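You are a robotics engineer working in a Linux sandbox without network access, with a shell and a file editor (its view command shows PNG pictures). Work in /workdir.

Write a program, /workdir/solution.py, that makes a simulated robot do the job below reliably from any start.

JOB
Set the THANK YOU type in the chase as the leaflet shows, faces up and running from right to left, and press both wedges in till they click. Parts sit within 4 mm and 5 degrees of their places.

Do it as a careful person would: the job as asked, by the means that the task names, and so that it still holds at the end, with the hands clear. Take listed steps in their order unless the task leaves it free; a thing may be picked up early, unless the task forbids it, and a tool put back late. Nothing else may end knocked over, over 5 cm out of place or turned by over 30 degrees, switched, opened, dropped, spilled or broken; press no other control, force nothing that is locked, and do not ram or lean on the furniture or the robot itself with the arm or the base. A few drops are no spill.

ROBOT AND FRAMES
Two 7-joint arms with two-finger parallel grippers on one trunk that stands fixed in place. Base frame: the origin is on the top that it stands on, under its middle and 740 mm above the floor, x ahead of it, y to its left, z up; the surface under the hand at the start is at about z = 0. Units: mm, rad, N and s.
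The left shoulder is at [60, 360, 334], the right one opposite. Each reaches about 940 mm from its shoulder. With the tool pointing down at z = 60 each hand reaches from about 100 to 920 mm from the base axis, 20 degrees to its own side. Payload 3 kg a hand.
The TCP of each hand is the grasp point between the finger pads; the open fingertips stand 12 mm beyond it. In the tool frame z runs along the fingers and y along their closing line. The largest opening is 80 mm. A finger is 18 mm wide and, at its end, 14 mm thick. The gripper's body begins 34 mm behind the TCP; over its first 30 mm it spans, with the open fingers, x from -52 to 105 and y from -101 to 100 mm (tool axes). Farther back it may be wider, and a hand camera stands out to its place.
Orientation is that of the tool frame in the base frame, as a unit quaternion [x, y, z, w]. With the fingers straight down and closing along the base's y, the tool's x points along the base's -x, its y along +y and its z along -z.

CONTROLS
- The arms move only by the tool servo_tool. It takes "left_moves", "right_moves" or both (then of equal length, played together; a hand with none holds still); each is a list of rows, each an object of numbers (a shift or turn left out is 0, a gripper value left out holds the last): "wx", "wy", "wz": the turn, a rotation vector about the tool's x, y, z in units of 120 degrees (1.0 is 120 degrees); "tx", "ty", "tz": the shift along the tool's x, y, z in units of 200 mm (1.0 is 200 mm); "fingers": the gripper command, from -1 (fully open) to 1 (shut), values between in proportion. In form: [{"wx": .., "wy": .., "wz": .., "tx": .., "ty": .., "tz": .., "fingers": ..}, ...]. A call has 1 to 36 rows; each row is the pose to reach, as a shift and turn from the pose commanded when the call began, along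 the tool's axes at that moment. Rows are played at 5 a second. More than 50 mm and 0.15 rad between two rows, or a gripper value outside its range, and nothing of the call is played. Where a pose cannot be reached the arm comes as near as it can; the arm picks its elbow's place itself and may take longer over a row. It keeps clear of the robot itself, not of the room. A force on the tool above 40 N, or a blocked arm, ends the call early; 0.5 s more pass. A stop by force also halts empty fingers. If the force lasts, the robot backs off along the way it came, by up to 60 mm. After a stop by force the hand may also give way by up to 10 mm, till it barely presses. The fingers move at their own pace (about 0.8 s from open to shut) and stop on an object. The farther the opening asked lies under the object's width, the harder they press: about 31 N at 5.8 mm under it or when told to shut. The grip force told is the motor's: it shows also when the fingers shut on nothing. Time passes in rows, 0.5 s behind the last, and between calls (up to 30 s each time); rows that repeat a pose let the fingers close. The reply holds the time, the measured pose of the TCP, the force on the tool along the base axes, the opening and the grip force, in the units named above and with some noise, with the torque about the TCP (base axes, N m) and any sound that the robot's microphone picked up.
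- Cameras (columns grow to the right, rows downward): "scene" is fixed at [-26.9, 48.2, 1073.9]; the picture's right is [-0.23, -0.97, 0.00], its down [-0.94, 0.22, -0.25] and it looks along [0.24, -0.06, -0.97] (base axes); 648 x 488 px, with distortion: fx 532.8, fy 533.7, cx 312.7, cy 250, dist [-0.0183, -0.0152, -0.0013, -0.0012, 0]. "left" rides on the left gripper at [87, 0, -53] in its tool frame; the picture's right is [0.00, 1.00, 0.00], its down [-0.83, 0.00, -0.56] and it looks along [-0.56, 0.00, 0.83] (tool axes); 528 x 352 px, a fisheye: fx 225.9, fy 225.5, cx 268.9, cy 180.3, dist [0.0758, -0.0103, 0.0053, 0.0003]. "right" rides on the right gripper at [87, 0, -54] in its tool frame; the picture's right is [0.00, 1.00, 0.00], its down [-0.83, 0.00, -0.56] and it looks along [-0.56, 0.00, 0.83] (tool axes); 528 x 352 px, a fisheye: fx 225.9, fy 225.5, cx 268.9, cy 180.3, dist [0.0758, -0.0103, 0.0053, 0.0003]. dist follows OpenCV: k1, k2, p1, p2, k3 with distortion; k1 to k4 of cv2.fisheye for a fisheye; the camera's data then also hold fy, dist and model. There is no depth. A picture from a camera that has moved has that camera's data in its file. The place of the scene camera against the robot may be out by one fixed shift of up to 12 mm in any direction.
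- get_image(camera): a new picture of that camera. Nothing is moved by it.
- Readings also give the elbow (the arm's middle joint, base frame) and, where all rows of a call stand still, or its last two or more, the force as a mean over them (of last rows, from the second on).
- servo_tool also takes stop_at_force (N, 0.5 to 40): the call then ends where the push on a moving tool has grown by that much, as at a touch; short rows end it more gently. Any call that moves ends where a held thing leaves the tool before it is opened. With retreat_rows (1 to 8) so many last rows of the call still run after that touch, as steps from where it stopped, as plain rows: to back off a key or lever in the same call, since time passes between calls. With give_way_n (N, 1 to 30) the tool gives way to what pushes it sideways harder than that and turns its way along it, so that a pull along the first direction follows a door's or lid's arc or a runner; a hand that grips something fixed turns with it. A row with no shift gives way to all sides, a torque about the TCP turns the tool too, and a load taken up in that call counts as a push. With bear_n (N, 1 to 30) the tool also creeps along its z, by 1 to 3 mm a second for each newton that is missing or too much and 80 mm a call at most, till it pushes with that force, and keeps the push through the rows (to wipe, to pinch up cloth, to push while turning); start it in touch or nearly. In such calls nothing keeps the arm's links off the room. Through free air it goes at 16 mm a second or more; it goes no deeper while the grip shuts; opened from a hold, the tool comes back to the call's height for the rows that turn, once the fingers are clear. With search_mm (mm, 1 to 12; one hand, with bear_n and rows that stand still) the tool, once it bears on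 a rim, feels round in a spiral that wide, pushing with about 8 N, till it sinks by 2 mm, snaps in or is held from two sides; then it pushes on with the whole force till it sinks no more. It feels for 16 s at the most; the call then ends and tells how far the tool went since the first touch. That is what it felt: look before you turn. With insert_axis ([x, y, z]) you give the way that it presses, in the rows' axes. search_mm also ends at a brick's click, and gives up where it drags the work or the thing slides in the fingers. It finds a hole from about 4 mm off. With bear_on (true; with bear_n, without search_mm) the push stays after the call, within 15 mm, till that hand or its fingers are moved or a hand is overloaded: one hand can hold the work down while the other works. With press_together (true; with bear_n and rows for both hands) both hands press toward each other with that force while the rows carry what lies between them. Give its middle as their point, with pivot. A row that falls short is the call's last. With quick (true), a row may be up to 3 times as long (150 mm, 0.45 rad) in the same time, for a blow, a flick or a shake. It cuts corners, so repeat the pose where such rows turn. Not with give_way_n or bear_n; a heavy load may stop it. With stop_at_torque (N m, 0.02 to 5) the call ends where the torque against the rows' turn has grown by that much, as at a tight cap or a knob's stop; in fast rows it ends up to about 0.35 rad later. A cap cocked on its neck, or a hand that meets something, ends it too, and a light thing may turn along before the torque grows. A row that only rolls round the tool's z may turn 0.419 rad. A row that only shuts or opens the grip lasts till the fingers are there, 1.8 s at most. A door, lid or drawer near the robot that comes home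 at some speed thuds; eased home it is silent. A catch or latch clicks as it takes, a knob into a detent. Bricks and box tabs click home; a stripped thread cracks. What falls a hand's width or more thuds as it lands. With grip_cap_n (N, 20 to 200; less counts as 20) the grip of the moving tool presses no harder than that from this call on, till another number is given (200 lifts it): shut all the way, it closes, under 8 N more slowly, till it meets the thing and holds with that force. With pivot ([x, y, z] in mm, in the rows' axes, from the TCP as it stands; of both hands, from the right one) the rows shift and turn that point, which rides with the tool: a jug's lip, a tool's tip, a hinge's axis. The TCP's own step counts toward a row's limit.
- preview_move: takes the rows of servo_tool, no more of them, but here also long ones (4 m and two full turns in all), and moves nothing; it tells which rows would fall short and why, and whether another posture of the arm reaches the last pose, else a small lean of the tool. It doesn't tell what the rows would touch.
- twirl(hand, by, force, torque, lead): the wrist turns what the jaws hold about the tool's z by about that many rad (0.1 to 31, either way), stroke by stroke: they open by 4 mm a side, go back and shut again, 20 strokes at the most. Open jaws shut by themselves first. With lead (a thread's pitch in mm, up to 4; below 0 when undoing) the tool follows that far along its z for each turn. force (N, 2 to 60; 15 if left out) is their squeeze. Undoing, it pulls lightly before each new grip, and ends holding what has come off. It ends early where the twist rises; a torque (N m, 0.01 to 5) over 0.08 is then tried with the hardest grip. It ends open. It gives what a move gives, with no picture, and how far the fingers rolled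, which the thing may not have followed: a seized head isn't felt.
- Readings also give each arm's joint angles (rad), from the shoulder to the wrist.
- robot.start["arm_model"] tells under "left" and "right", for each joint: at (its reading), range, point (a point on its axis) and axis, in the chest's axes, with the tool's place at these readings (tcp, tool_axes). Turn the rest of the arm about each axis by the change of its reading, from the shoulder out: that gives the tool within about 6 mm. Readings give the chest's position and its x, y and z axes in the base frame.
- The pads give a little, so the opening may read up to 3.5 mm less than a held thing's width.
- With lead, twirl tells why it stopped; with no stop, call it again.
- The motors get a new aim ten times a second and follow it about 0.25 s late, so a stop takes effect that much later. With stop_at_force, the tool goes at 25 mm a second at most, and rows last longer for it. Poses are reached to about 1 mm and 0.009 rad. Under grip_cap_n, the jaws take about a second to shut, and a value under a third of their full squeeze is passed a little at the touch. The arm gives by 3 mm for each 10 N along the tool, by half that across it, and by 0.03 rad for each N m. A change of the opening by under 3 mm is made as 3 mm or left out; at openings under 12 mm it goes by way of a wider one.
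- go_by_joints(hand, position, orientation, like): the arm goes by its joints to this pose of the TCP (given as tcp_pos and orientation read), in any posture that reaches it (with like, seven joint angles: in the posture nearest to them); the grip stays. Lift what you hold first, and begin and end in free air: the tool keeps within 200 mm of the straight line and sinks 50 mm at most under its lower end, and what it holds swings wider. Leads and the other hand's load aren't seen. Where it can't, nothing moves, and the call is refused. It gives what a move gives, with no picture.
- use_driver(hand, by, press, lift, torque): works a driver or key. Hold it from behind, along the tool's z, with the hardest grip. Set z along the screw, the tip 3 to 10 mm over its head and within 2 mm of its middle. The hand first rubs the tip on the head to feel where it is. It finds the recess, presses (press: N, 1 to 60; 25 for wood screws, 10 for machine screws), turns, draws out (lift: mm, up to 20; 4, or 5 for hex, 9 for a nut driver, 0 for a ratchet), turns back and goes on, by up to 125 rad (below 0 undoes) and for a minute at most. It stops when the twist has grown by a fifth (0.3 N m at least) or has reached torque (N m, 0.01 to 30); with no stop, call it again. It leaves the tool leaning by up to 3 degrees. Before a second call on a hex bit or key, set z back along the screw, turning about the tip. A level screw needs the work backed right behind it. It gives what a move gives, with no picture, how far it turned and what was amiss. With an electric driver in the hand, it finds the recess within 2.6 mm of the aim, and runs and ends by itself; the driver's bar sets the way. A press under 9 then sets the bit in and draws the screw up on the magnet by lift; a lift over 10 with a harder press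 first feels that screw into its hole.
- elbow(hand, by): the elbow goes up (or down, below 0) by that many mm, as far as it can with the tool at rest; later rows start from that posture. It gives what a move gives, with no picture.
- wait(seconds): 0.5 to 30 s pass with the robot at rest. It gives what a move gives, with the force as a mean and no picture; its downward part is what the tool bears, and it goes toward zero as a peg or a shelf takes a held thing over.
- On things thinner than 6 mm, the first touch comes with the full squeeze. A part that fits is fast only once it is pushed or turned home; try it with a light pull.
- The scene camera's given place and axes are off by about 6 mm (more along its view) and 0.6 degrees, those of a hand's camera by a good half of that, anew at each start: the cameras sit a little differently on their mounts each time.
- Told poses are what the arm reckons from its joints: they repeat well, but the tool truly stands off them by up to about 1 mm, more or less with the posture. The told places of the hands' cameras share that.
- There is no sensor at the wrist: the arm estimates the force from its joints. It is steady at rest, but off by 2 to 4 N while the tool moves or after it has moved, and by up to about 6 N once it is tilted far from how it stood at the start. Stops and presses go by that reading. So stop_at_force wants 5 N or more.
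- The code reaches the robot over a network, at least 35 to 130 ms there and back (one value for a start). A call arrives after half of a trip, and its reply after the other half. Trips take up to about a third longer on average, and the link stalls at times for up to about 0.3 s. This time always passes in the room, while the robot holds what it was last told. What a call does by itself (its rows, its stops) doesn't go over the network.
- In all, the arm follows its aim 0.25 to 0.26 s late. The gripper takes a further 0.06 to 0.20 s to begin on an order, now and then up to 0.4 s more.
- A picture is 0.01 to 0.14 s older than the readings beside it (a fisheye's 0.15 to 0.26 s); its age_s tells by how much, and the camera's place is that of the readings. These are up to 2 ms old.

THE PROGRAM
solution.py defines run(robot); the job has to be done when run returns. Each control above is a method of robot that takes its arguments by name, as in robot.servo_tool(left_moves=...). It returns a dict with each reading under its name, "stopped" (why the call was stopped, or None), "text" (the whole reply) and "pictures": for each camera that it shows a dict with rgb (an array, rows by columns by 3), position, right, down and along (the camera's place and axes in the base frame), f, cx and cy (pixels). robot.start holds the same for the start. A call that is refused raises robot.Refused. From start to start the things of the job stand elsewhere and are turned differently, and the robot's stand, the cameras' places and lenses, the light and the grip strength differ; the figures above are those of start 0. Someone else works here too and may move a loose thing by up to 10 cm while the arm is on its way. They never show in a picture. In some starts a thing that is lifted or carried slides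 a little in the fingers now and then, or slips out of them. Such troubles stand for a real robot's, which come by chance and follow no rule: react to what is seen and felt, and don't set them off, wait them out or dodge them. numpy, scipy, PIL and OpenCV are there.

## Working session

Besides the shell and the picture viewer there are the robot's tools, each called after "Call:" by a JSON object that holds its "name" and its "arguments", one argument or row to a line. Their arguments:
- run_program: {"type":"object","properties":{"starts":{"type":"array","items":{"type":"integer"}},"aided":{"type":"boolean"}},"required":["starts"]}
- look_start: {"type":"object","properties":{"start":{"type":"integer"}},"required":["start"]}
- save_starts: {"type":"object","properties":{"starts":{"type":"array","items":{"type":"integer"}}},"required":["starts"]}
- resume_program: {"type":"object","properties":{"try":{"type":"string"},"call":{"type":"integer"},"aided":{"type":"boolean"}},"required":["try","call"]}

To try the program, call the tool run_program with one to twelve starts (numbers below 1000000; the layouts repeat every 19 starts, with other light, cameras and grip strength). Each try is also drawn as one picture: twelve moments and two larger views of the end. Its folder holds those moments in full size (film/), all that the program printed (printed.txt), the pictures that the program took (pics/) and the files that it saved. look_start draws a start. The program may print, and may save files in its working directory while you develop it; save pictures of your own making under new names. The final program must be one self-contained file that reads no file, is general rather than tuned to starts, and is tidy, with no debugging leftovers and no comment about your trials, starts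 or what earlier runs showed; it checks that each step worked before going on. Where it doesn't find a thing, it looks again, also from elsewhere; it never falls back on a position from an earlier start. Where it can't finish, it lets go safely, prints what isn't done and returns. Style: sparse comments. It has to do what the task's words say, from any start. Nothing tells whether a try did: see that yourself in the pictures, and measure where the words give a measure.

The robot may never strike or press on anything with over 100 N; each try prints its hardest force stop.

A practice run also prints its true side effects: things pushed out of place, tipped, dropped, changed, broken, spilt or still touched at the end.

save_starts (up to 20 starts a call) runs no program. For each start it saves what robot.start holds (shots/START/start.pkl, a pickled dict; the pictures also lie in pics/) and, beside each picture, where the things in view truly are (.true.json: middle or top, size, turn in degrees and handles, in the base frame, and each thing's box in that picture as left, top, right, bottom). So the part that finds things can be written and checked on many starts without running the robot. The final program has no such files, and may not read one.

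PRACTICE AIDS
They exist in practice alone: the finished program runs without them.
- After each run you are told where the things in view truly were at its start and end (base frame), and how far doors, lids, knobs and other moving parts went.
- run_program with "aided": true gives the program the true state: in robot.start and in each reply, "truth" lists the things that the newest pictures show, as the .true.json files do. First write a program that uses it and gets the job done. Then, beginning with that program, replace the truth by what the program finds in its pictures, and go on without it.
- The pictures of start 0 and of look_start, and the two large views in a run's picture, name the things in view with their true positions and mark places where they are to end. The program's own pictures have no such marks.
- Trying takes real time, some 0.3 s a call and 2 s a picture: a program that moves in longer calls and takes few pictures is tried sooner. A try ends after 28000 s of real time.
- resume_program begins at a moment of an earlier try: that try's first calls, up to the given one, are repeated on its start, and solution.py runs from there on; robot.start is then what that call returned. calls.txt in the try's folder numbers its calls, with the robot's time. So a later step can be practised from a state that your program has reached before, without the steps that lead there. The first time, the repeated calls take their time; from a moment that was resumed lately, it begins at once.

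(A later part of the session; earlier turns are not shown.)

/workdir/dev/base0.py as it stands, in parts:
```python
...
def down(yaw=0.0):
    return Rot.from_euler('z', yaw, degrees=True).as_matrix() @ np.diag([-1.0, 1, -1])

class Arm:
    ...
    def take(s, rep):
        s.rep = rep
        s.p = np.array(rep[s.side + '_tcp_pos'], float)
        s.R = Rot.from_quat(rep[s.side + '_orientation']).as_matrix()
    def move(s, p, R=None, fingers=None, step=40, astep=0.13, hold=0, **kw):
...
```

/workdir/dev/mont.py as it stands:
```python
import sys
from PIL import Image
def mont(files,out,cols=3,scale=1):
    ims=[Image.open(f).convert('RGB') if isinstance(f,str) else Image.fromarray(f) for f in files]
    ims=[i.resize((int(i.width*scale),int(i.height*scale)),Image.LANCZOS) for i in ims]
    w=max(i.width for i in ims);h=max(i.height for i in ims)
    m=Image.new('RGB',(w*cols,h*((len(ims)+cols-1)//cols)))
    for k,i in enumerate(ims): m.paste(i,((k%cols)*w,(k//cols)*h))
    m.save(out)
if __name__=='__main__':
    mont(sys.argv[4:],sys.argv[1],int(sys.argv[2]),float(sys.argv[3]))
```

View /workdir/pics/a.png

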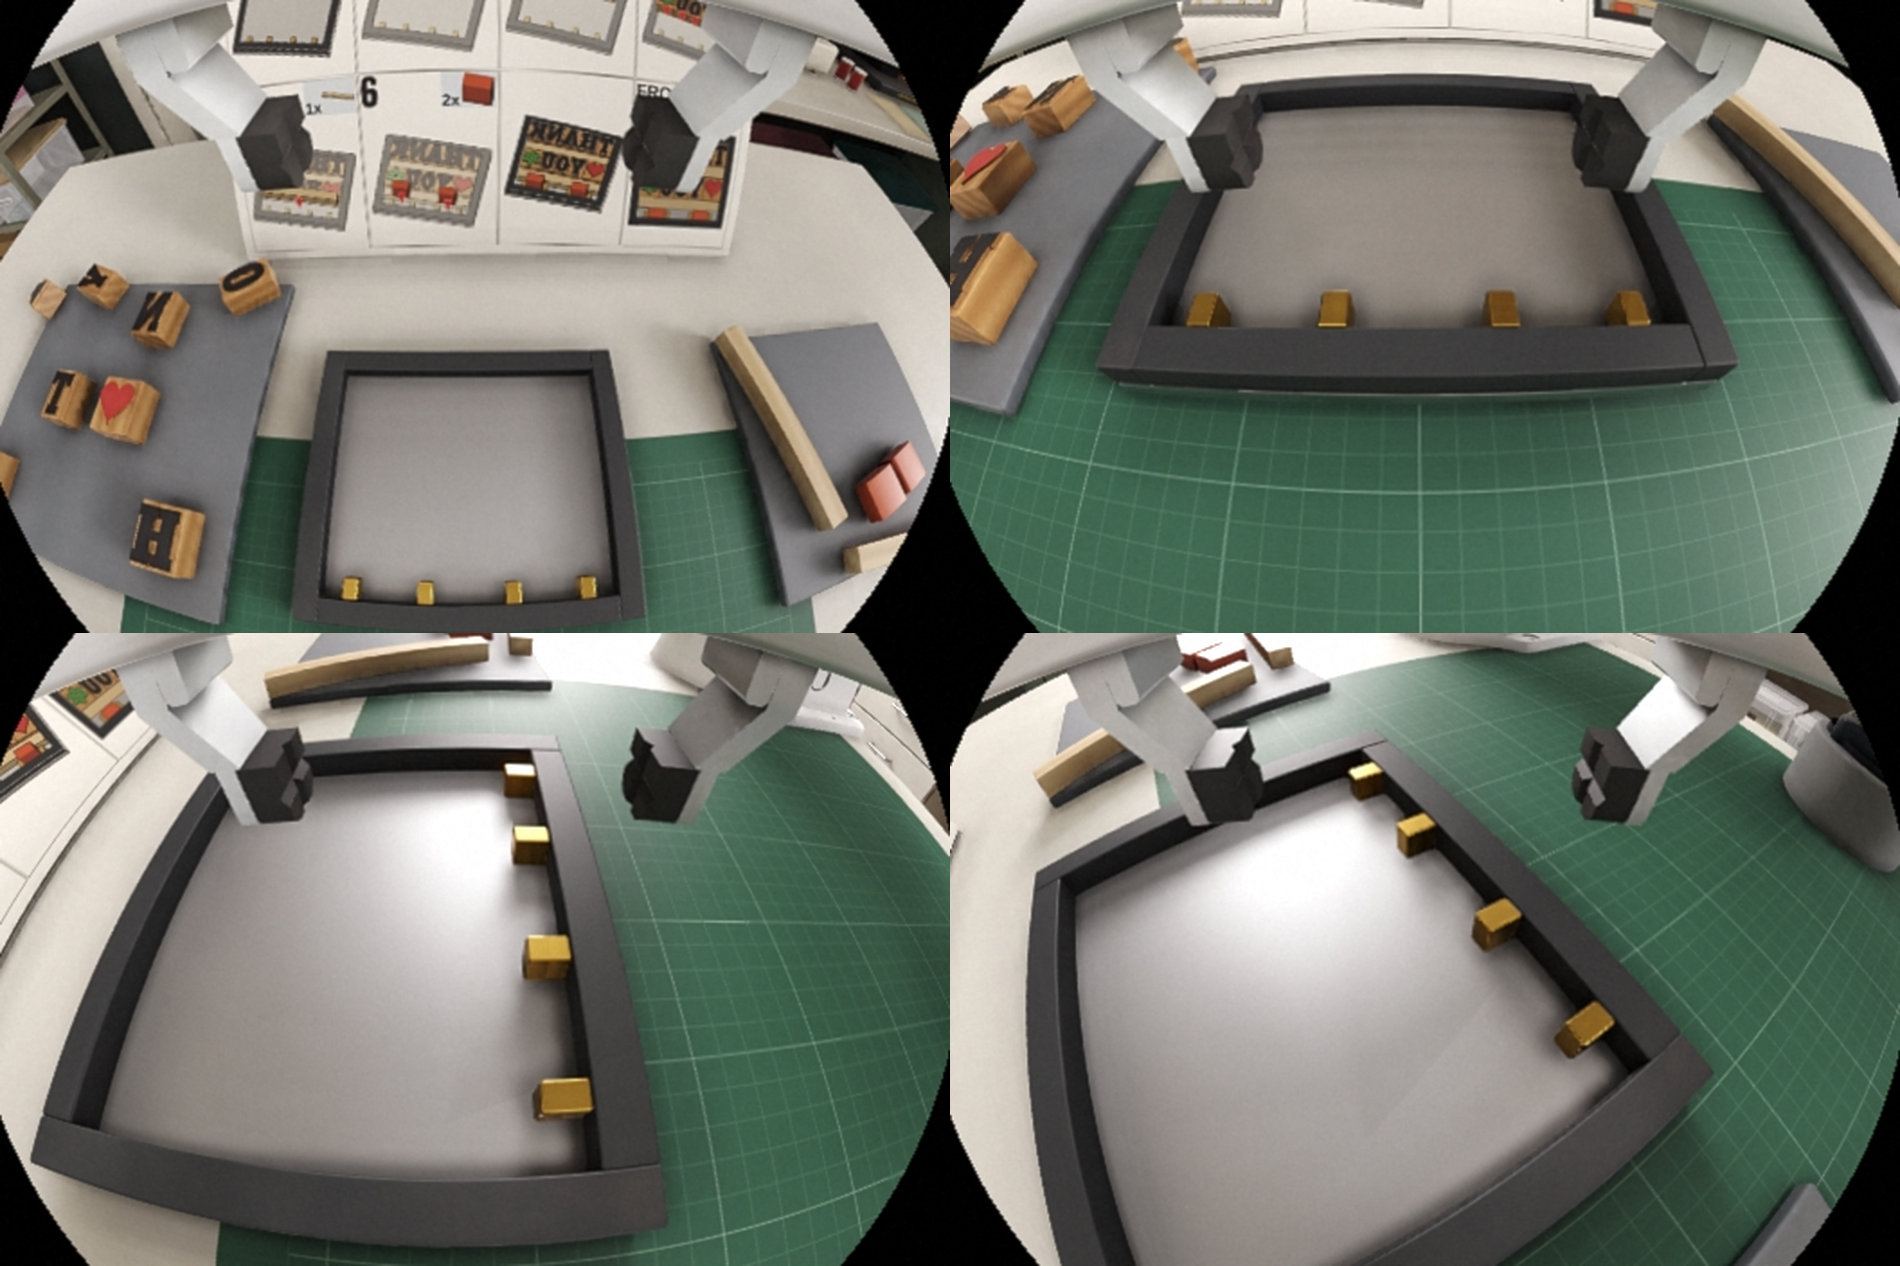

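View /workdir/pics/b.png

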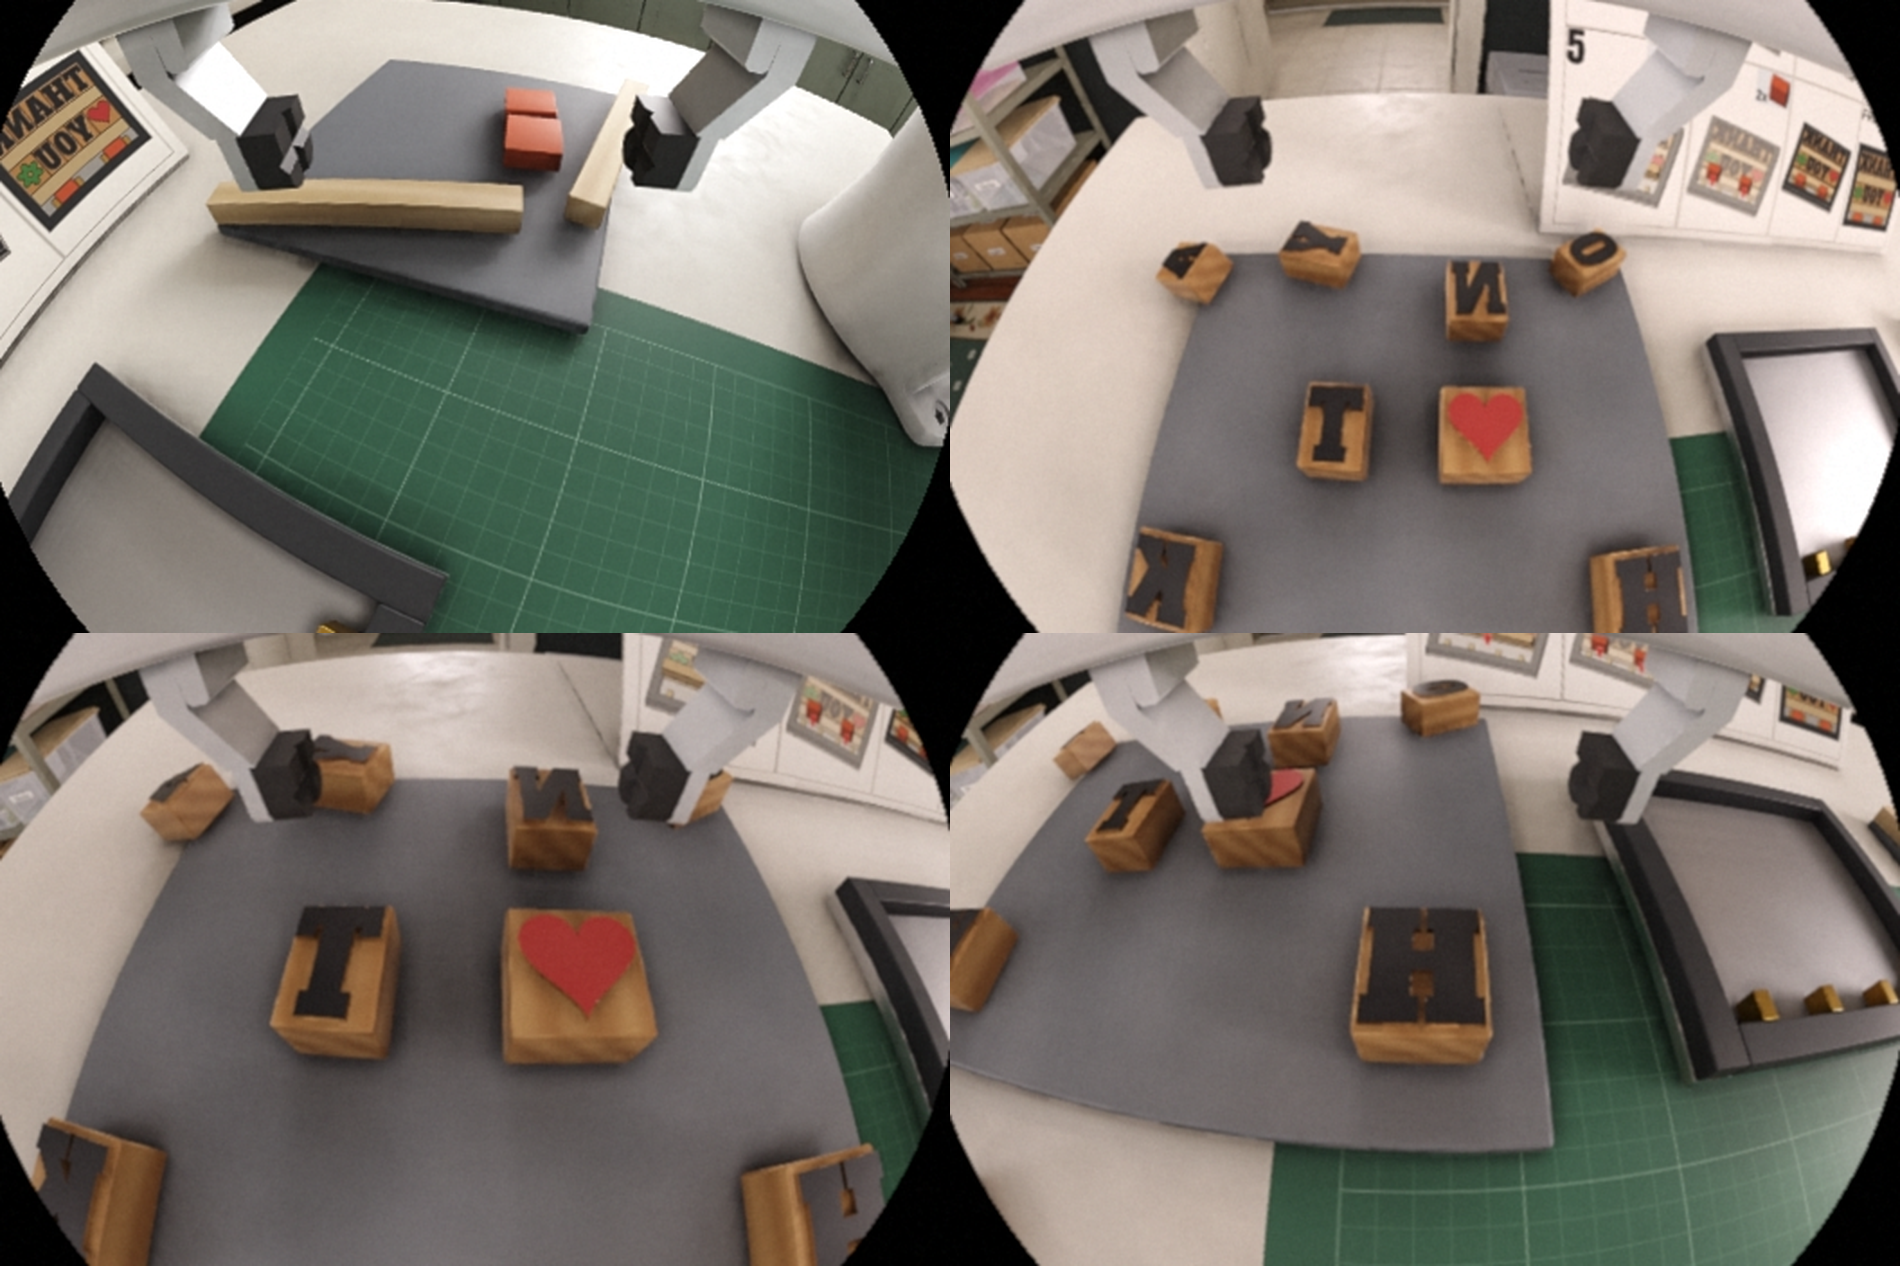

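```bash
cd /workdir && cat > dev/kin0.py <<'E'
import numpy as np
from scipy.spatial.transform import Rotation as Rot

def skew(a):
    return np.array([[0, -a[2], a[1]], [a[2], 0, -a[0]], [-a[1], a[0], 0.0]])

class Chain:
    def __init__(s, start, side):
        m = start['arm_model'][side]
        C, c = np.array(start['chest axes']).T, np.array(start['chest position'])
        s.q0, s.lim = np.array(m['at']), np.array(m['range'])
        s.pt, s.ax = np.array(m['point']) @ C.T + c, np.array(m['axis']) @ C.T
        s.ax /= np.linalg.norm(s.ax, axis=1)[:, None]
        s.tcp = C @ m['tcp'] + c
        s.R0 = Rot.from_matrix(C @ np.array(m['tool_axes']).T).as_matrix()
        s.K = np.array([skew(a) for a in s.ax]); s.K2 = s.K @ s.K
    def fk(s, q):
        q = np.atleast_2d(q) - s.q0
        R = np.tile(np.eye(3), (len(q), 1, 1)); t = np.zeros((len(q), 3))
        P, A = [], []
        for j in range(7):
            P.append(R @ s.pt[j] + t); A.append(R @ s.ax[j])
            R = R @ (np.eye(3) + np.sin(q[:, j, None, None]) * s.K[j] + (1 - np.cos(q[:, j, None, None])) * s.K2[j])
            t = P[-1] - R @ s.pt[j]
        return R @ s.tcp + t, R @ s.R0, np.stack(P, 1), np.stack(A, 1)
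    def ik(s, p, R, q, n=40, margin=0.05):
        q = np.atleast_2d(q).copy()
        for i in range(n):
            pp, RR, P, A = s.fk(q)
            e = np.hstack([(p - pp) / 300, Rot.from_matrix(R @ RR.transpose(0, 2, 1)).as_rotvec()])
            J = np.concatenate([np.cross(A, pp[:, None] - P) / 300, A], 2).transpose(0, 2, 1)
            dq = (J.transpose(0, 2, 1) @ np.linalg.solve(J @ J.transpose(0, 2, 1) + 1e-3 * np.eye(6), e[..., None]))[..., 0]
            dq /= np.maximum(1, np.abs(dq).max(1) / 0.5)[:, None]
            q = np.clip(q + dq, s.lim[:, 0] + margin, s.lim[:, 1] - margin)
        return q, np.linalg.norm(e, axis=1) < 2e-3
E
cat > dev/t1.py <<'E'
import pickle,sys; sys.path.insert(0,'dev')
from kin0 import *; from base0 import down
np.set_printoptions(precision=2,suppress=True,linewidth=150)
st=pickle.load(open('shots/0/start.pkl','rb'))
C={k:Chain(st,k) for k in('left','right')}
print(C['right'].fk(np.array([-1.0, 0.728, 1.716, 2.527, -0.911, 0.984, 1.384]))[0],'381.2 -69.3 199.5')
print(C['right'].fk(np.array([2.599, 1.138, -1.511, 3.033, 1.573, 1.133, 0.761]))[0],'286.3 -244.8   92.1')
rng=np.random.default_rng(0)
c=C['left']
for p in ([184,378,15],[182,465,15],[221,277,15],[295,306,20],[340,-170,20]):
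  for tilt in (0,20,35):
    p=np.array(p,float); r=p[:2]-[60,360]; a=np.degrees(np.arctan2(r[1],r[0]))
    R=Rot.from_euler('z',a,degrees=True).as_matrix()@Rot.from_euler('y',tilt,degrees=True).as_matrix()@down(180)
    q,ok=c.ik(p,R,rng.uniform(c.lim[:,0],c.lim[:,1],(200,7)))
    q=q[ok]
    if len(q)==0: print(p,tilt,'none');continue
    m=np.minimum(q-c.lim[:,0],c.lim[:,1]-q).min(1)
    i=np.argmax(m); print(p,tilt,len(q),q[i],m[i].round(2),c.fk(q[i])[2][0,[3,5]].ravel())
E
python3 dev/t1.py
```

```text
[[381.34 -69.22 199.79]] 381.2 -69.3 199.5
[[ 286.05 -244.8    92.03]] 286.3 -244.8   92.1
[184. 378.  15.] 0 5 [-0.61  0.29  0.17  2.98 -2.77  0.14 -0.67] 0.06 [207.03 445.47 612.89 244.7  441.81 222.  ]
[184. 378.  15.] 20 16 [ 2.56 -0.56 -2.49  2.82  2.25 -0.34  1.11] 0.21 [274.04 440.94 567.18 301.92 315.48 196.08]
[184. 378.  15.] 35 40 [-2.23  1.52  1.06  2.95 -1.59  1.81 -2.24] 0.09 [-78.33 655.04 310.15 247.55 457.27 215.7 ]
[182. 465.  15.] 0 10 [-0.36  0.31 -0.09  2.89  2.69  0.06  0.71] 0.15 [220.67 428.88 609.94 270.06 464.78 222.  ]
[182. 465.  15.] 20 11 [-0.4   0.56 -0.43  2.65 -2.6  -0.38 -0.64] 0.2 [259.96 482.18 561.65 251.51 594.38 185.39]
[182. 465.  15.] 35 70 [-2.65  1.51  1.12  2.85 -1.5   1.76 -2.21] 0.19 [-185.38  575.08  318.56  193.29  567.9   214.71]
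[221. 277.  15.] 0 21 [ 0.85  0.32 -0.08  2.86  2.53  0.04  0.91] 0.18 [181.73 231.69 608.54 237.56 190.51 222.  ]
[221. 277.  15.] 20 52 [ 0.08  0.6   0.52  2.6   2.53 -0.44  0.71] 0.14 [292.9  299.69 554.96 313.16 164.67 186.74]
[221. 277.  15.] 35 72 [ 1.78 -1.42 -1.99  2.79 -1.42  1.65 -2.22] 0.24 [201.34 654.26 349.44 320.26 305.   214.91]
[295. 306.  20.] 0 57 [ 0.22  0.37  0.2   2.69  2.5  -0.12  0.82] 0.35 [240.32 302.26 600.15 338.9  229.66 227.  ]
[295. 306.  20.] 20 75 [-1.63  1.47  1.22  2.8  -1.59  1.56 -2.22] 0.24 [117.36 681.68 338.75 331.08 369.75 232.69]
[295. 306.  20.] 35 76 [-1.4   1.31  1.21  2.64 -1.26  1.53 -2.25] 0.4 [188.68 655.78 386.37 381.71 356.19 221.4 ]
[ 340. -170.   20.] 0 47 [ 0.44  0.83  0.63  1.94 -0.81  0.65 -2.63] 0.9 [290.19 196.84 498.57 342.38 -82.   227.  ]
[ 340. -170.   20.] 20 55 [ 0.6   0.92  0.57  1.65 -0.51  1.11 -2.84] 0.8 [ 277.3   158.49  471.34  359.12 -150.58  243.29]
[ 340. -170.   20.] 35 66 [ 0.8   1.03  0.4   1.33 -0.32  1.47 -2.97] 0.68 [ 254.2   115.73  430.43  375.9  -205.02  239.28]
```

```bash
cd /workdir && cat > dev/base1.py <<'E'

def goj(robot, arm, ch, p, R, pref=None):
    q0 = np.array(arm.rep[arm.side + '_joint angles'])
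    rng = np.random.default_rng(0)
    seeds = np.vstack([q0 + rng.normal(0, 0.5, (60, 7)), rng.uniform(ch.lim[:, 0], ch.lim[:, 1], (100, 7))])
    q, ok = ch.ik(np.array(p, float), R, seeds)
    q = q[ok]
    m = np.minimum(q - ch.lim[:, 0], ch.lim[:, 1] - q).min(1)
    cost = -2 * np.minimum(m, 0.4) + 0.5 * np.abs(q[:, 2]) + 0.1 * np.abs(q - q0).sum(1)
    q = q[np.argmin(cost)]
    t0 = arm.rep['time']
    try:
        rep = robot.go_by_joints(hand=arm.side, position=list(map(float, p)), orientation=Rot.from_matrix(R).as_quat().tolist(), like=q.tolist())
    except robot.Refused as e:
        print('refused', p, q.round(2), e); return None
    arm.take(rep)
    print('goj', arm.side, arm.p, 'asked', q.round(2), 'got', rep[arm.side + '_joint angles'], rep['stopped'], rep['time'])
    return rep
def rx(a): return Rot.from_euler('x', a, degrees=True).as_matrix()
def ry(a): return Rot.from_euler('y', a, degrees=True).as_matrix()
E
cat dev/base0.py dev/kin0.py dev/base1.py > solution.py; cat >> solution.py <<'E'

def run(robot):
    L, R = Arm(robot, 'left'), Arm(robot, 'right')
    cl, cr = Chain(robot.start, 'left'), Chain(robot.start, 'right')
    log = []
    def snap(side, tag):
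        robot.wait(seconds=0.5)
        rep = robot.get_image(camera=side)
        log.append((tag, side, rep, L.rep, R.rep))
    R.move([420, -317, 300]); L.move([450, 160, 330])
    rep = goj(robot, R, cr, [380, -120, 120], down(0)); print(rep['text'])
    goj(robot, L, cl, [380, 60, 200], down(-90) @ ry(40))
    snap('left', 'hand')
    goj(robot, R, cr, [380, -140, 120], down(-90))
    snap('left', 'hand')
    goj(robot, R, cr, [380, -140, 120], down(90))
    snap('left', 'hand')
    goj(robot, R, cr, [380, -120, 120], down(180))
    snap('left', 'hand')
    goj(robot, L, cl, [400, 250, 250], down(0))
    goj(robot, R, cr, [300, -100, 250], down(170) @ ry(30))
    snap('right', 'post')
    goj(robot, R, cr, [350, -300, 150], down(-90))
    for p, yaw, t in (([300, -450, 80], -90, 0), ([320, -465, 70], 0, 0), ([295, -470, 70], -90, 20), ([300, -340, 60], -43, 0), ([300, -320, 60], 47, 0),([400,-400,60], -37, 0)):
        R.move(R.p + [0, 0, 50])
        goj(robot, R, cr, np.array(p) + [0, 0, 50], down(yaw) @ ry(t))
        R.move(p)
        snap('right', 'wedge')
    pickle.dump(log, open('log.pkl', 'wb'))
E
python3 -c "
import sys; sys.path.insert(0,'dev')
from base0 import *
print((down(-90)@Rot.from_euler('y',40,degrees=True).as_matrix()).round(2))"
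```

```text
[[-0.    1.   -0.  ]
 [ 0.77  0.    0.64]
 [ 0.64  0.   -0.77]]
```

```bash
cd /workdir && sed -i 's/ry(40))/ry(-40))/; s/ry(30))/ry(-40))/; s/-90, 20)/-90, -20)/' solution.py
```

```text
(no output)
```

Call:
{"name": "run_program", "arguments": {
  "starts": [8],
  "aided": true
}}

```text
start 8: the program ran to its end; ended at 74 s after 50 calls; force stops 0; side effects: none; picture: runs/005_start8/film.png
truly, at the start (base frame, mm): letter t block middle [405.0, 149.0, 20.0], turned -174.0 degrees; letter h block middle [274.0, 12.0, 20.0], turned -90.0 degrees; letter a block middle [486.0, 114.0, 16.0], turned -142.0 degrees; letter n block middle [450.0, 49.0, 20.0], turned -109.0 degrees; letter k block middle [186.0, 231.0, 12.0], turned 169.0 degrees; spacer bar middle [255.0, -530.0, 14.0], turned 10.0 degrees; heart ornament middle [350.0, 78.0, 20.0], turned -90.0 degrees; letter y block middle [464.0, 253.0, 18.0], turned 125.0 degrees; letter o block middle [465.0, -36.0, 17.0], turned -26.0 degrees; letter u block middle [181.0, 99.0, 12.0], turned 35.0 degrees; flower ornament middle [274.0, 78.0, 20.0], turned -90.0 degrees; spacer bar middle [382.0, -400.0, 16.0], turned -127.0 degrees; locking wedge middle [292.0, -330.0, 16.0], turned 47.0 degrees; locking wedge middle [295.0, -465.0, 25.0], turned -90.0 degrees; type leaflet middle [602.0, -184.0, 133.0], turned -91.0 degrees; furniture board middle [350.0, -420.0, 4.0], turned -90.0 degrees
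truly, at the end (base frame, mm): letter t block middle [405.0, 149.0, 20.0], turned -174.0 degrees; letter h block middle [274.0, 12.0, 20.0], turned -90.0 degrees; letter a block middle [486.0, 114.0, 16.0], turned -142.0 degrees; letter n block middle [450.0, 49.0, 20.0], turned -109.0 degrees; letter k block middle [186.0, 231.0, 12.0], turned 169.0 degrees; spacer bar middle [255.0, -530.0, 14.0], turned 10.0 degrees; heart ornament middle [350.0, 78.0, 20.0], turned -90.0 degrees; letter y block middle [464.0, 253.0, 18.0], turned 125.0 degrees; letter o block middle [465.0, -36.0, 17.0], turned -26.0 degrees; letter u block middle [181.0, 99.0, 12.0], turned 35.0 degrees; flower ornament middle [274.0, 78.0, 20.0], turned -90.0 degrees; spacer bar middle [382.0, -400.0, 16.0], turned -127.0 degrees; locking wedge middle [292.0, -330.0, 16.0], turned 47.0 degrees; locking wedge middle [295.0, -465.0, 25.0], turned -90.0 degrees; furniture board middle [350.0, -420.0, 4.0], turned -90.0 degrees; type chase middle [340.0, -170.0, 10.0], turned -90.0 degrees
-0.06]
left_gripper_width: 80.1
left_grasp_force: 0.0
left_joint angles: [0.293, -0.328, 0.171, 2.424, 0.063, 1.044, 0.422]
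left_elbow: [32.1, 354.1, 658.9]
right_tcp_pos: [380.3, -120.1, 120.2]
right_orientation: [0.0, 1.0, -0.001, 0.0]
right_wrist_force: [0.0, 1.1, 1.8]
right_torque: [-0.13, -0.16, -0.21]
right_gripper_width: 80.1
right_grasp_force: 0.0
right_joint angles: [0.56, 0.014, 0.082, 2.728, -0.007, 0.401, 0.649]
right_elbow: [130.2, -308.0, 649.0]
chest position: [0.0, 0.1, 334.0]
chest axes: [[1.0, 0.0001, 0.0], [-0.0001, 1.0, 0.0], [0.0, 0.0, 1.0]]
goj left [380.3  59.9 199.6] asked [ 0.64 -0.15  0.05  2.7   1.39  0.54 -2.11] got [0.632, -0.154, 0.056, 2.698, 1.393, 0.538, -2.11] None 8.9
goj right [ 379.7 -139.7  119.6] asked [ 2.27  0.59 -1.49  2.68  1.03  0.7   1.46] got [2.265, 0.585, -1.491, 2.679, 1.021, 0.703, 1.461] None 13.5
goj right [ 379.7 -139.6  120.1] asked [ 0.58 -0.01  0.03  2.77  0.    0.39 -0.97] got [0.805, -0.014, -0.204, 2.765, -0.014, 0.391, -0.956] None 18.7
goj right [ 380.4 -119.7  120.1] asked [ 0.66  0.01 -0.01  2.73  0.    0.4  -2.5 ] got [0.792, 0.014, -0.148, 2.728, -0.005, 0.398, -2.489] None 22.7
goj left [399.9 249.9 250.3] asked [ 0.28 -0.48  0.04  2.78  0.02  0.84  0.3 ] got [0.264, -0.476, 0.052, 2.779, 0.035, 0.838, 0.286] None 27.8
goj right [ 299.6 -100.   249.8] asked [ 0.59 -0.16 -0.01  2.49  0.47  1.39 -2.6 ] got [0.651, -0.168, -0.063, 2.491, 0.457, 1.377, -2.592] None 29.9
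goj right [ 349.8 -300.   149.9] asked [-0.75 -0.81  1.24  2.96  1.09  0.88  1.05] got [-0.721, -0.761, 1.206, 2.962, 1.049, 0.84, 1.075] None 36.8
goj right [ 299.8 -450.3  129.9] asked [ 1.49 -0.24 -1.69  2.67  2.63 -0.5  -1.31] got [1.454, -0.288, -1.634, 2.679, 2.543, -0.52, -1.22] None 42.8
goj right [ 320.2 -465.   119.9] asked [ 1.67 -0.32 -1.88  2.61  2.49 -0.53 -2.78] got [1.635, -0.356, -1.827, 2.616, 2.435, -0.545, -2.721] None 48.7
goj right [ 294.7 -469.6  120.1] asked [ 0.22  0.09 -0.12  2.79  2.26 -0.44 -0.63] got [0.332, 0.096, -0.237, 2.789, 2.281, -0.433, -0.658] None 55.4
goj right [ 300.2 -339.4  109.6] asked [-0.96  0.17  1.17  2.7   2.73 -0.41 -1.8 ] got [-0.96, 0.171, 1.182, 2.702, 2.721, -0.405, -1.785] None 61.4
goj right [ 299.9 -320.3  110. ] asked [-0.97  0.22  1.29  2.71  2.61 -0.42 -3.15] got [-0.998, 0.248, 1.342, 2.716, 2.548, -0.44, -3.077] None 67.0
goj right [ 399.9 -400.6  109.7] asked [-0.55  0.33  0.52  2.35  2.81 -0.53 -2.26] got [-0.606, 0.342, 0.59, 2.354, 2.761, -0.534, -2.201] None 72.1
```

```bash
cd /workdir; d=$(ls -d runs/*start8|tail -1); cat $d/printed.txt; cat $d/calls.txt | tr '\n' ';'; ls $d/pics
```

```text
goj right [ 380.3 -120.1  120.2] asked [0.64 0.01 0.   2.73 0.   0.4  0.64] got [0.56, 0.014, 0.082, 2.728, -0.007, 0.401, 0.649] None 4.8
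time: 4.8
left_tcp_pos: [450.4, 160.1, 329.8]
left_orientation: [0.001, 1.0, 0.001, -0.001]
left_wrist_force: [-0.7, -0.2, -0.1]
left_torque: [-0.06, -0.25, -0.06]
left_gripper_width: 80.1
left_grasp_force: 0.0
left_joint angles: [0.293, -0.328, 0.171, 2.424, 0.063, 1.044, 0.422]
left_elbow: [32.1, 354.1, 658.9]
right_tcp_pos: [380.3, -120.1, 120.2]
right_orientation: [0.0, 1.0, -0.001, 0.0]
right_wrist_force: [0.0, 1.1, 1.8]
right_torque: [-0.13, -0.16, -0.21]
right_gripper_width: 80.1
right_grasp_force: 0.0
right_joint angles: [0.56, 0.014, 0.082, 2.728, -0.007, 0.401, 0.649]
right_elbow: [130.2, -308.0, 649.0]
chest position: [0.0, 0.1, 334.0]
chest axes: [[1.0, 0.0001, 0.0], [-0.0001, 1.0, 0.0], [0.0, 0.0, 1.0]]
goj left [380.3  59.9 199.6] asked [ 0.64 -0.15  0.05  2.7   1.39  0.54 -2.11] got [0.632, -0.154, 0.056, 2.698, 1.393, 0.538, -2.11] None 8.9
goj right [ 379.7 -139.7  119.6] asked [ 2.27  0.59 -1.49  2.68  1.03  0.7   1.46] got [2.265, 0.585, -1.491, 2.679, 1.021, 0.703, 1.461] None 13.5
goj right [ 379.7 -139.6  120.1] asked [ 0.58 -0.01  0.03  2.77  0.    0.39 -0.97] got [0.805, -0.014, -0.204, 2.765, -0.014, 0.391, -0.956] None 18.7
goj right [ 380.4 -119.7  120.1] asked [ 0.66  0.01 -0.01  2.73  0.    0.4  -2.5 ] got [0.792, 0.014, -0.148, 2.728, -0.005, 0.398, -2.489] None 22.7
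goj left [399.9 249.9 250.3] asked [ 0.28 -0.48  0.04  2.78  0.02  0.84  0.3 ] got [0.264, -0.476, 0.052, 2.779, 0.035, 0.838, 0.286] None 27.8
goj right [ 299.6 -100.   249.8] asked [ 0.59 -0.16 -0.01  2.49  0.47  1.39 -2.6 ] got [0.651, -0.168, -0.063, 2.491, 0.457, 1.377, -2.592] None 29.9
goj right [ 349.8 -300.   149.9] asked [-0.75 -0.81  1.24  2.96  1.09  0.88  1.05] got [-0.721, -0.761, 1.206, 2.962, 1.049, 0.84, 1.075] None 36.8
goj right [ 299.8 -450.3  129.9] asked [ 1.49 -0.24 -1.69  2.67  2.63 -0.5  -1.31] got [1.454, -0.288, -1.634, 2.679, 2.543, -0.52, -1.22] None 42.8
goj right [ 320.2 -465.   119.9] asked [ 1.67 -0.32 -1.88  2.61  2.49 -0.53 -2.78] got [1.635, -0.356, -1.827, 2.616, 2.435, -0.545, -2.721] None 48.7
goj right [ 294.7 -469.6  120.1] asked [ 0.22  0.09 -0.12  2.79  2.26 -0.44 -0.63] got [0.332, 0.096, -0.237, 2.789, 2.281, -0.433, -0.658] None 55.4
goj right [ 300.2 -339.4  109.6] asked [-0.96  0.17  1.17  2.7   2.73 -0.41 -1.8 ] got [-0.96, 0.171, 1.182, 2.702, 2.721, -0.405, -1.785] None 61.4
goj right [ 299.9 -320.3  110. ] asked [-0.97  0.22  1.29  2.71  2.61 -0.42 -3.15] got [-0.998, 0.248, 1.342, 2.716, 2.548, -0.44, -3.077] None 67.0
goj right [ 399.9 -400.6  109.7] asked [-0.55  0.33  0.52  2.35  2.81 -0.53 -2.26] got [-0.606, 0.342, 0.59, 2.354, 2.761, -0.534, -2.201] None 72.1
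1 1.4 s servo_tool;2 3.1 s servo_tool;3 4.8 s go_by_joints;4 8.9 s go_by_joints;5 10.0 s wait;6 10.1 s get_image;7 13.5 s go_by_joints;8 14.6 s wait;9 14.7 s get_image;10 18.7 s go_by_joints;11 19.8 s wait;12 19.8 s get_image;13 22.7 s go_by_joints;14 23.7 s wait;15 23.8 s get_image;16 27.8 s go_by_joints;17 29.9 s go_by_joints;18 31.0 s wait;19 31.1 s get_image;20 36.8 s go_by_joints;21 37.8 s servo_tool;22 42.8 s go_by_joints;23 43.9 s servo_tool;24 45.0 s wait;25 45.0 s get_image;26 46.0 s servo_tool;27 48.7 s go_by_joints;28 49.7 s servo_tool;29 50.7 s wait;30 50.8 s get_image;31 51.8 s servo_tool;32 55.4 s go_by_joints;33 56.3 s servo_tool;34 57.4 s wait;35 57.4 s get_image;36 58.4 s servo_tool;37 61.4 s go_by_joints;38 62.3 s servo_tool;39 63.4 s wait;40 63.4 s get_image;41 64.4 s servo_tool;42 67.0 s go_by_joints;43 68.0 s servo_tool;44 69.0 s wait;45 69.0 s get_image;46 70.0 s servo_tool;47 72.1 s go_by_joints;48 73.0 s servo_tool;49 74.1 s wait;50 74.2 s get_image;000_left.json
000_left.png
000_right.json
000_right.png
000_scene.json
000_scene.png
007_left.json
007_left.png
011_left.json
011_left.png
015_left.json
015_left.png
018_left.json
018_left.png
023_right.json
023_right.png
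031_right.json
031_right.png
037_right.json
037_right.png
043_right.json
043_right.png
049_right.json
049_right.png
055_right.json
055_right.png
061_right.json
061_right.png
```

```bash
cd /workdir; python3 - <<'E'
import sys; sys.path.insert(0,'dev')
from mont import mont
from PIL import Image
import numpy as np
d='runs/005_start8/pics/'
f=lambda n,s='right':np.array(Image.open(d+f'{n:03d}_{s}.png').convert('RGB'))[::-1,::-1].copy()
mont([f(n,'left') for n in (7,11,15,18)]+[f(23)],'pics/a.png',2,1.5)
mont([f(n) for n in (31,37,43,49,55,61)],'pics/b.png',2,1.5)
E
```

```text
(no output)
```

View /workdir/pics/a.png

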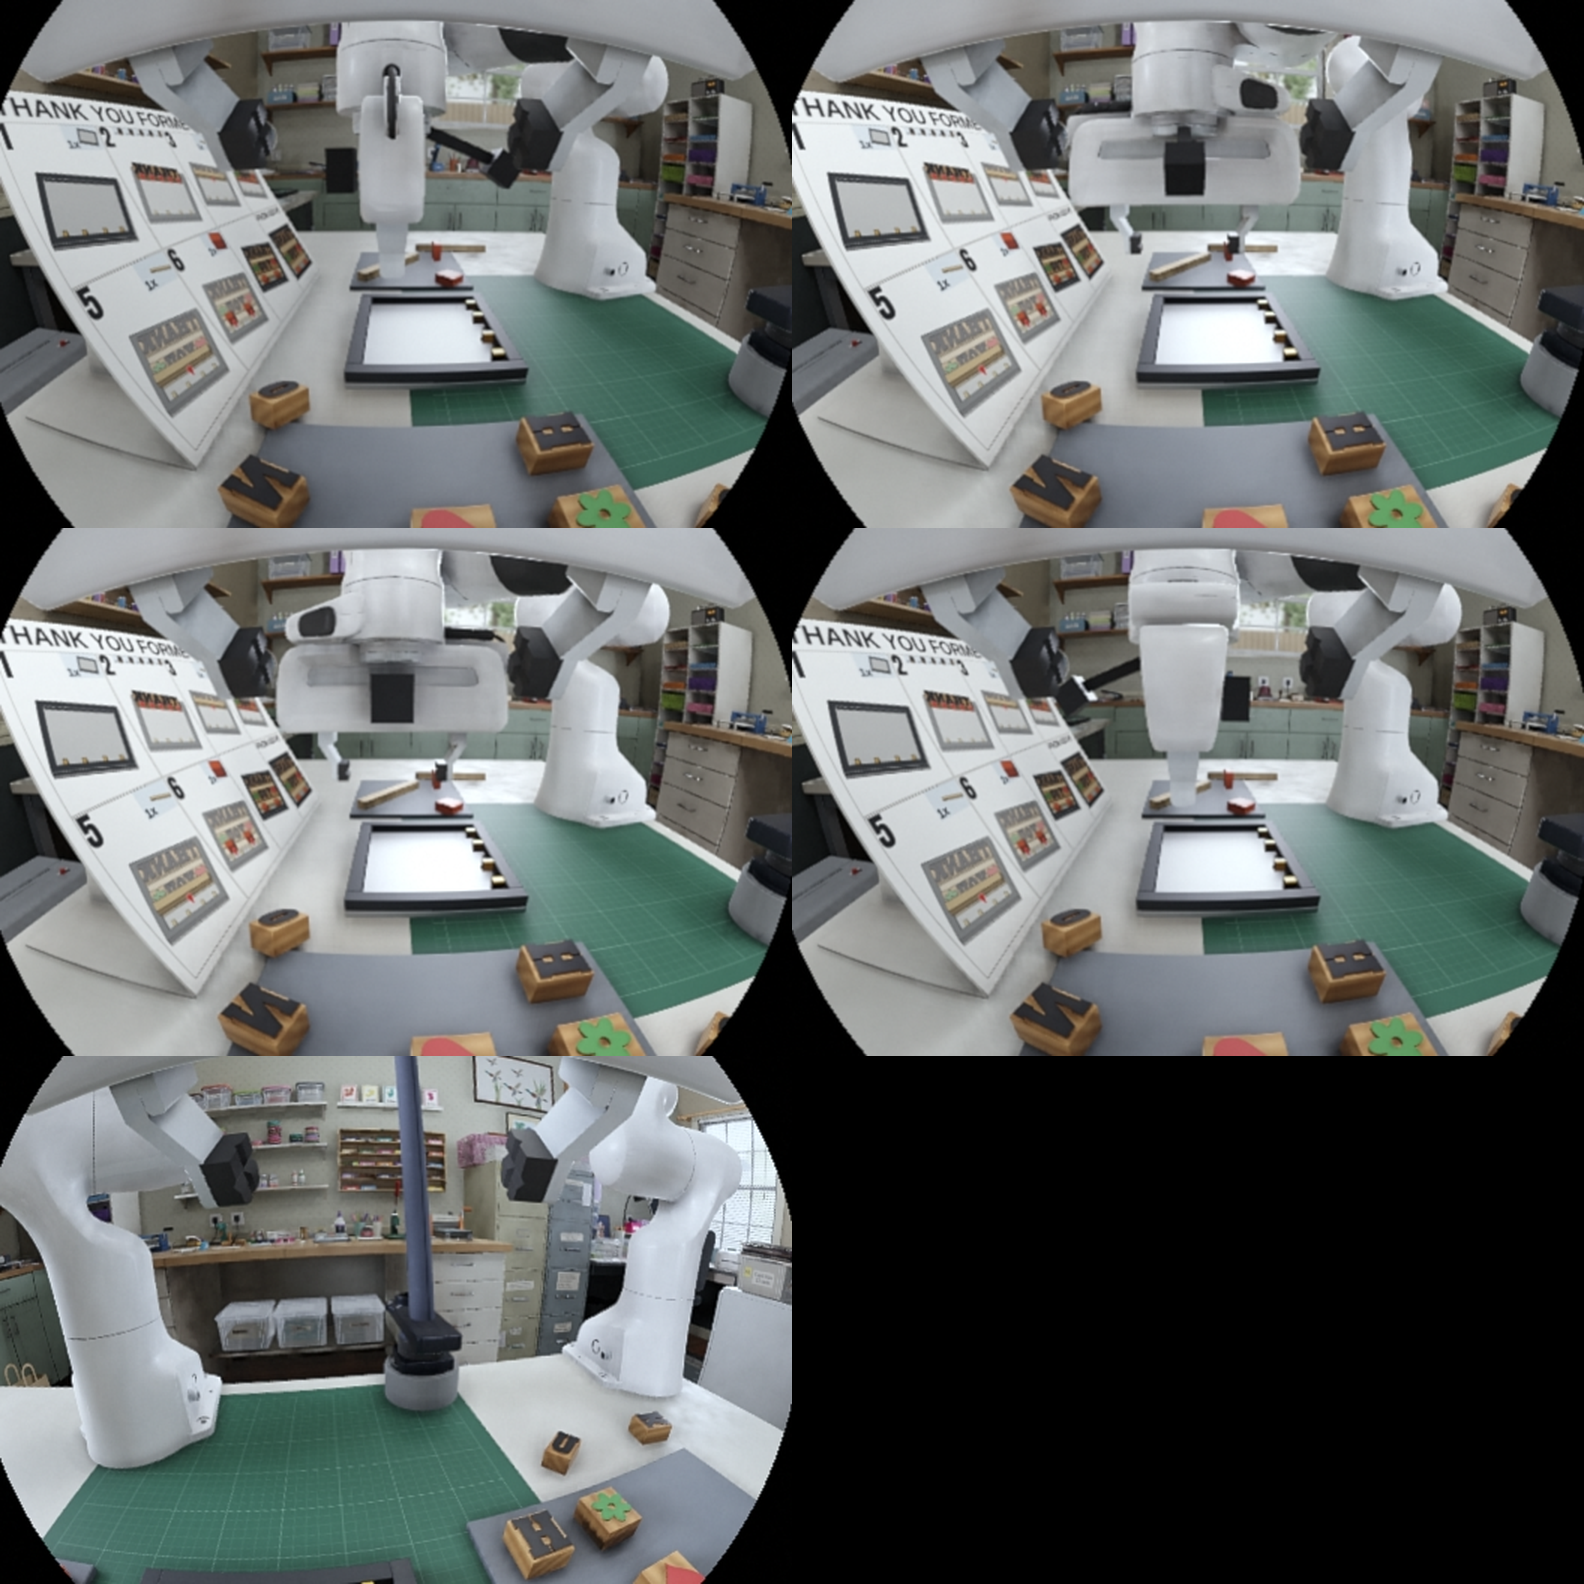

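View /workdir/pics/b.png

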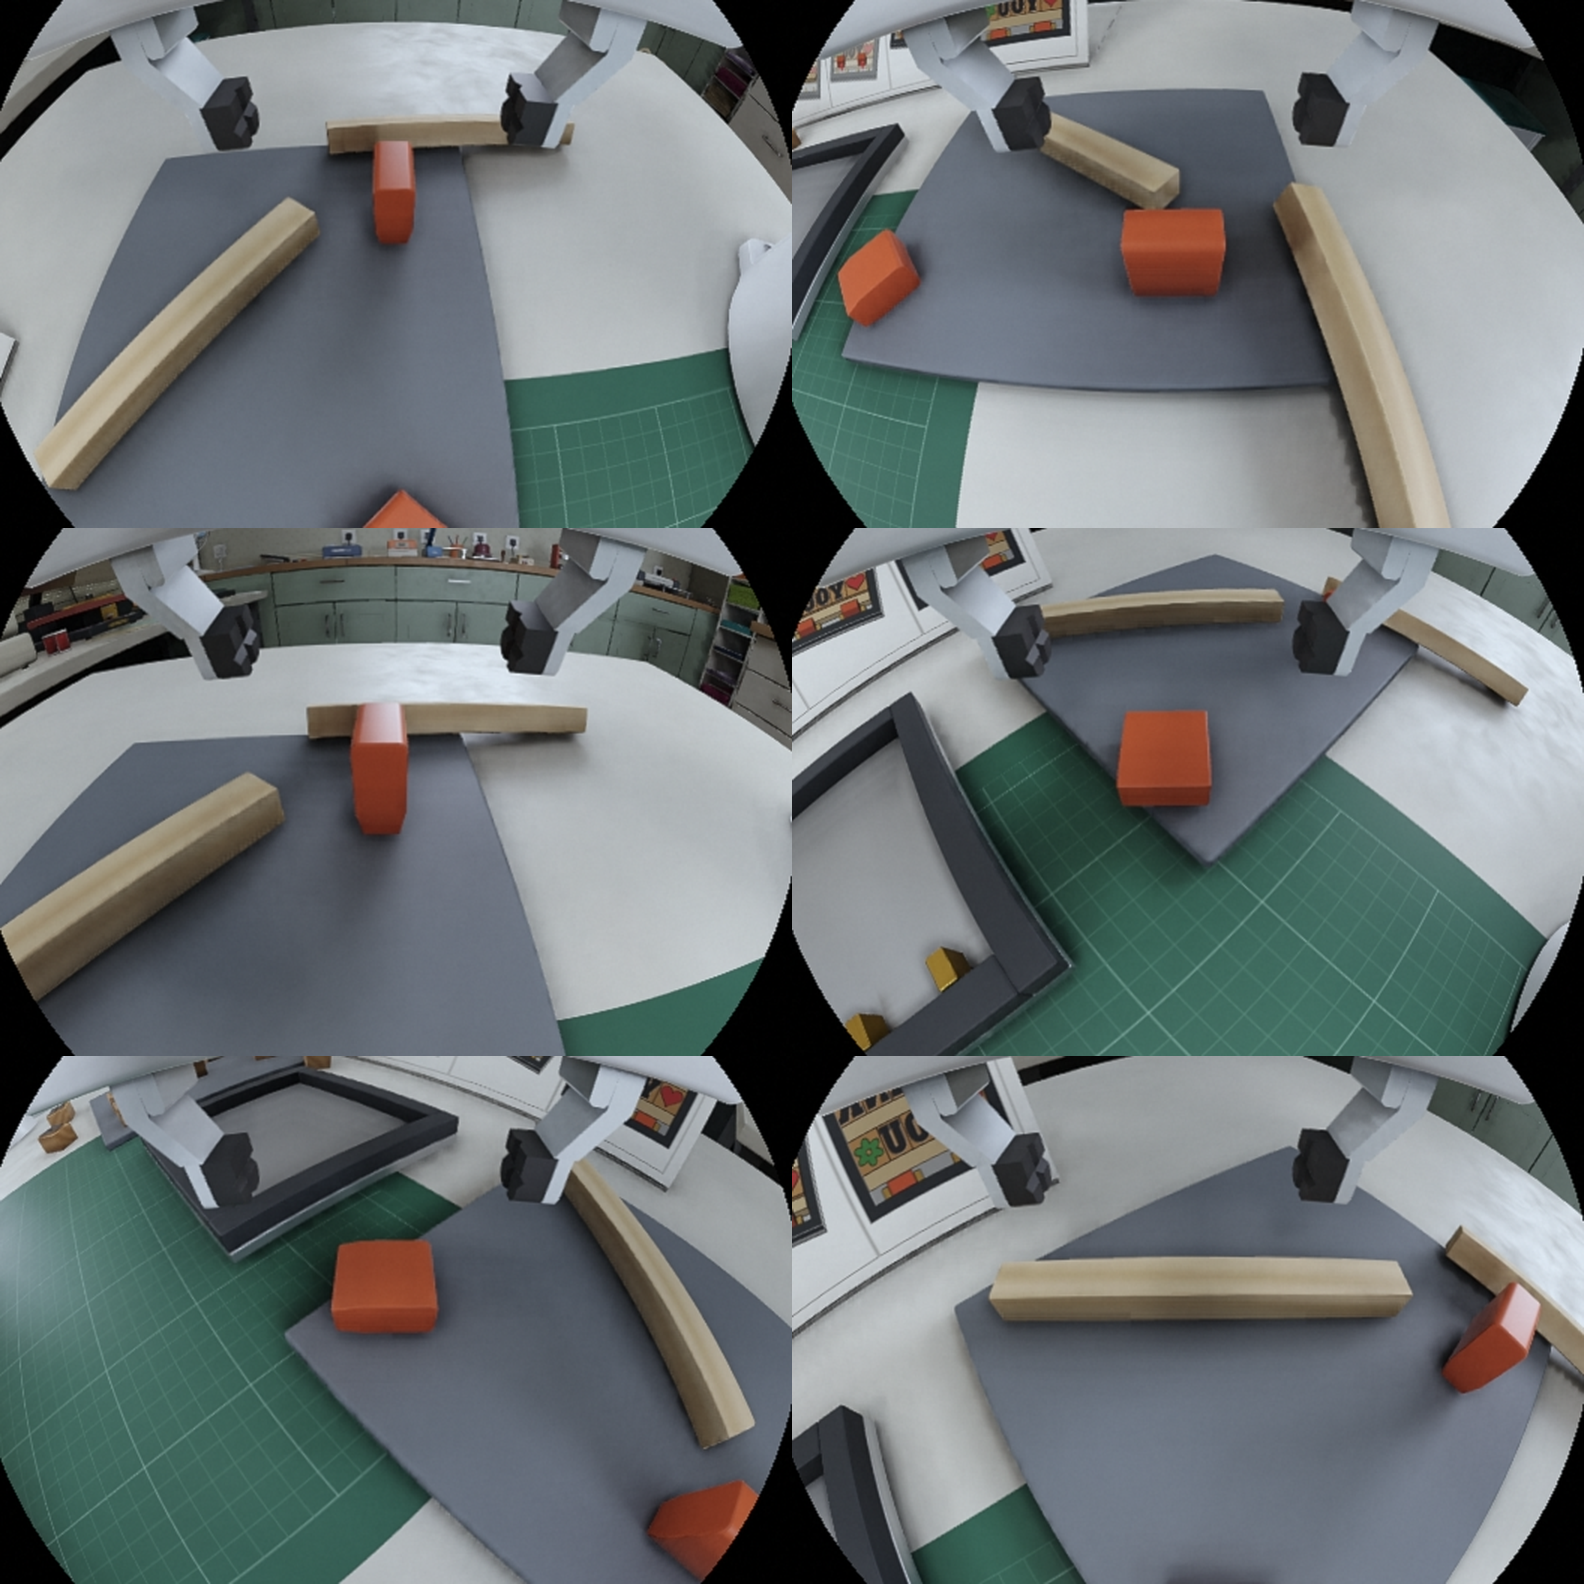

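```bash
cd /workdir; python3 - <<'E'
import sys; sys.path.insert(0,'dev')
from mont import mont
from PIL import Image
import numpy as np
d='runs/005_start8/pics/'
f=lambda n,s='right':np.array(Image.open(d+f'{n:03d}_{s}.png').convert('RGB'))[::-1,::-1].copy()
def c(n,x,y,r=50,s='right'):
    a=f(n,s); x=int(x/1.5);y=int(y/1.5); return a[max(0,y-r):y+r,max(0,x-r):x+r]
mont([c(31,393,190),c(37,1172-792,250),c(43,380,770-528),c(49,1165-792,760-528),c(55,385,1285-1056),c(61,1490-792,1340-1056)],'pics/b.png',3,5.5)
E
```

```text
(no output)
```

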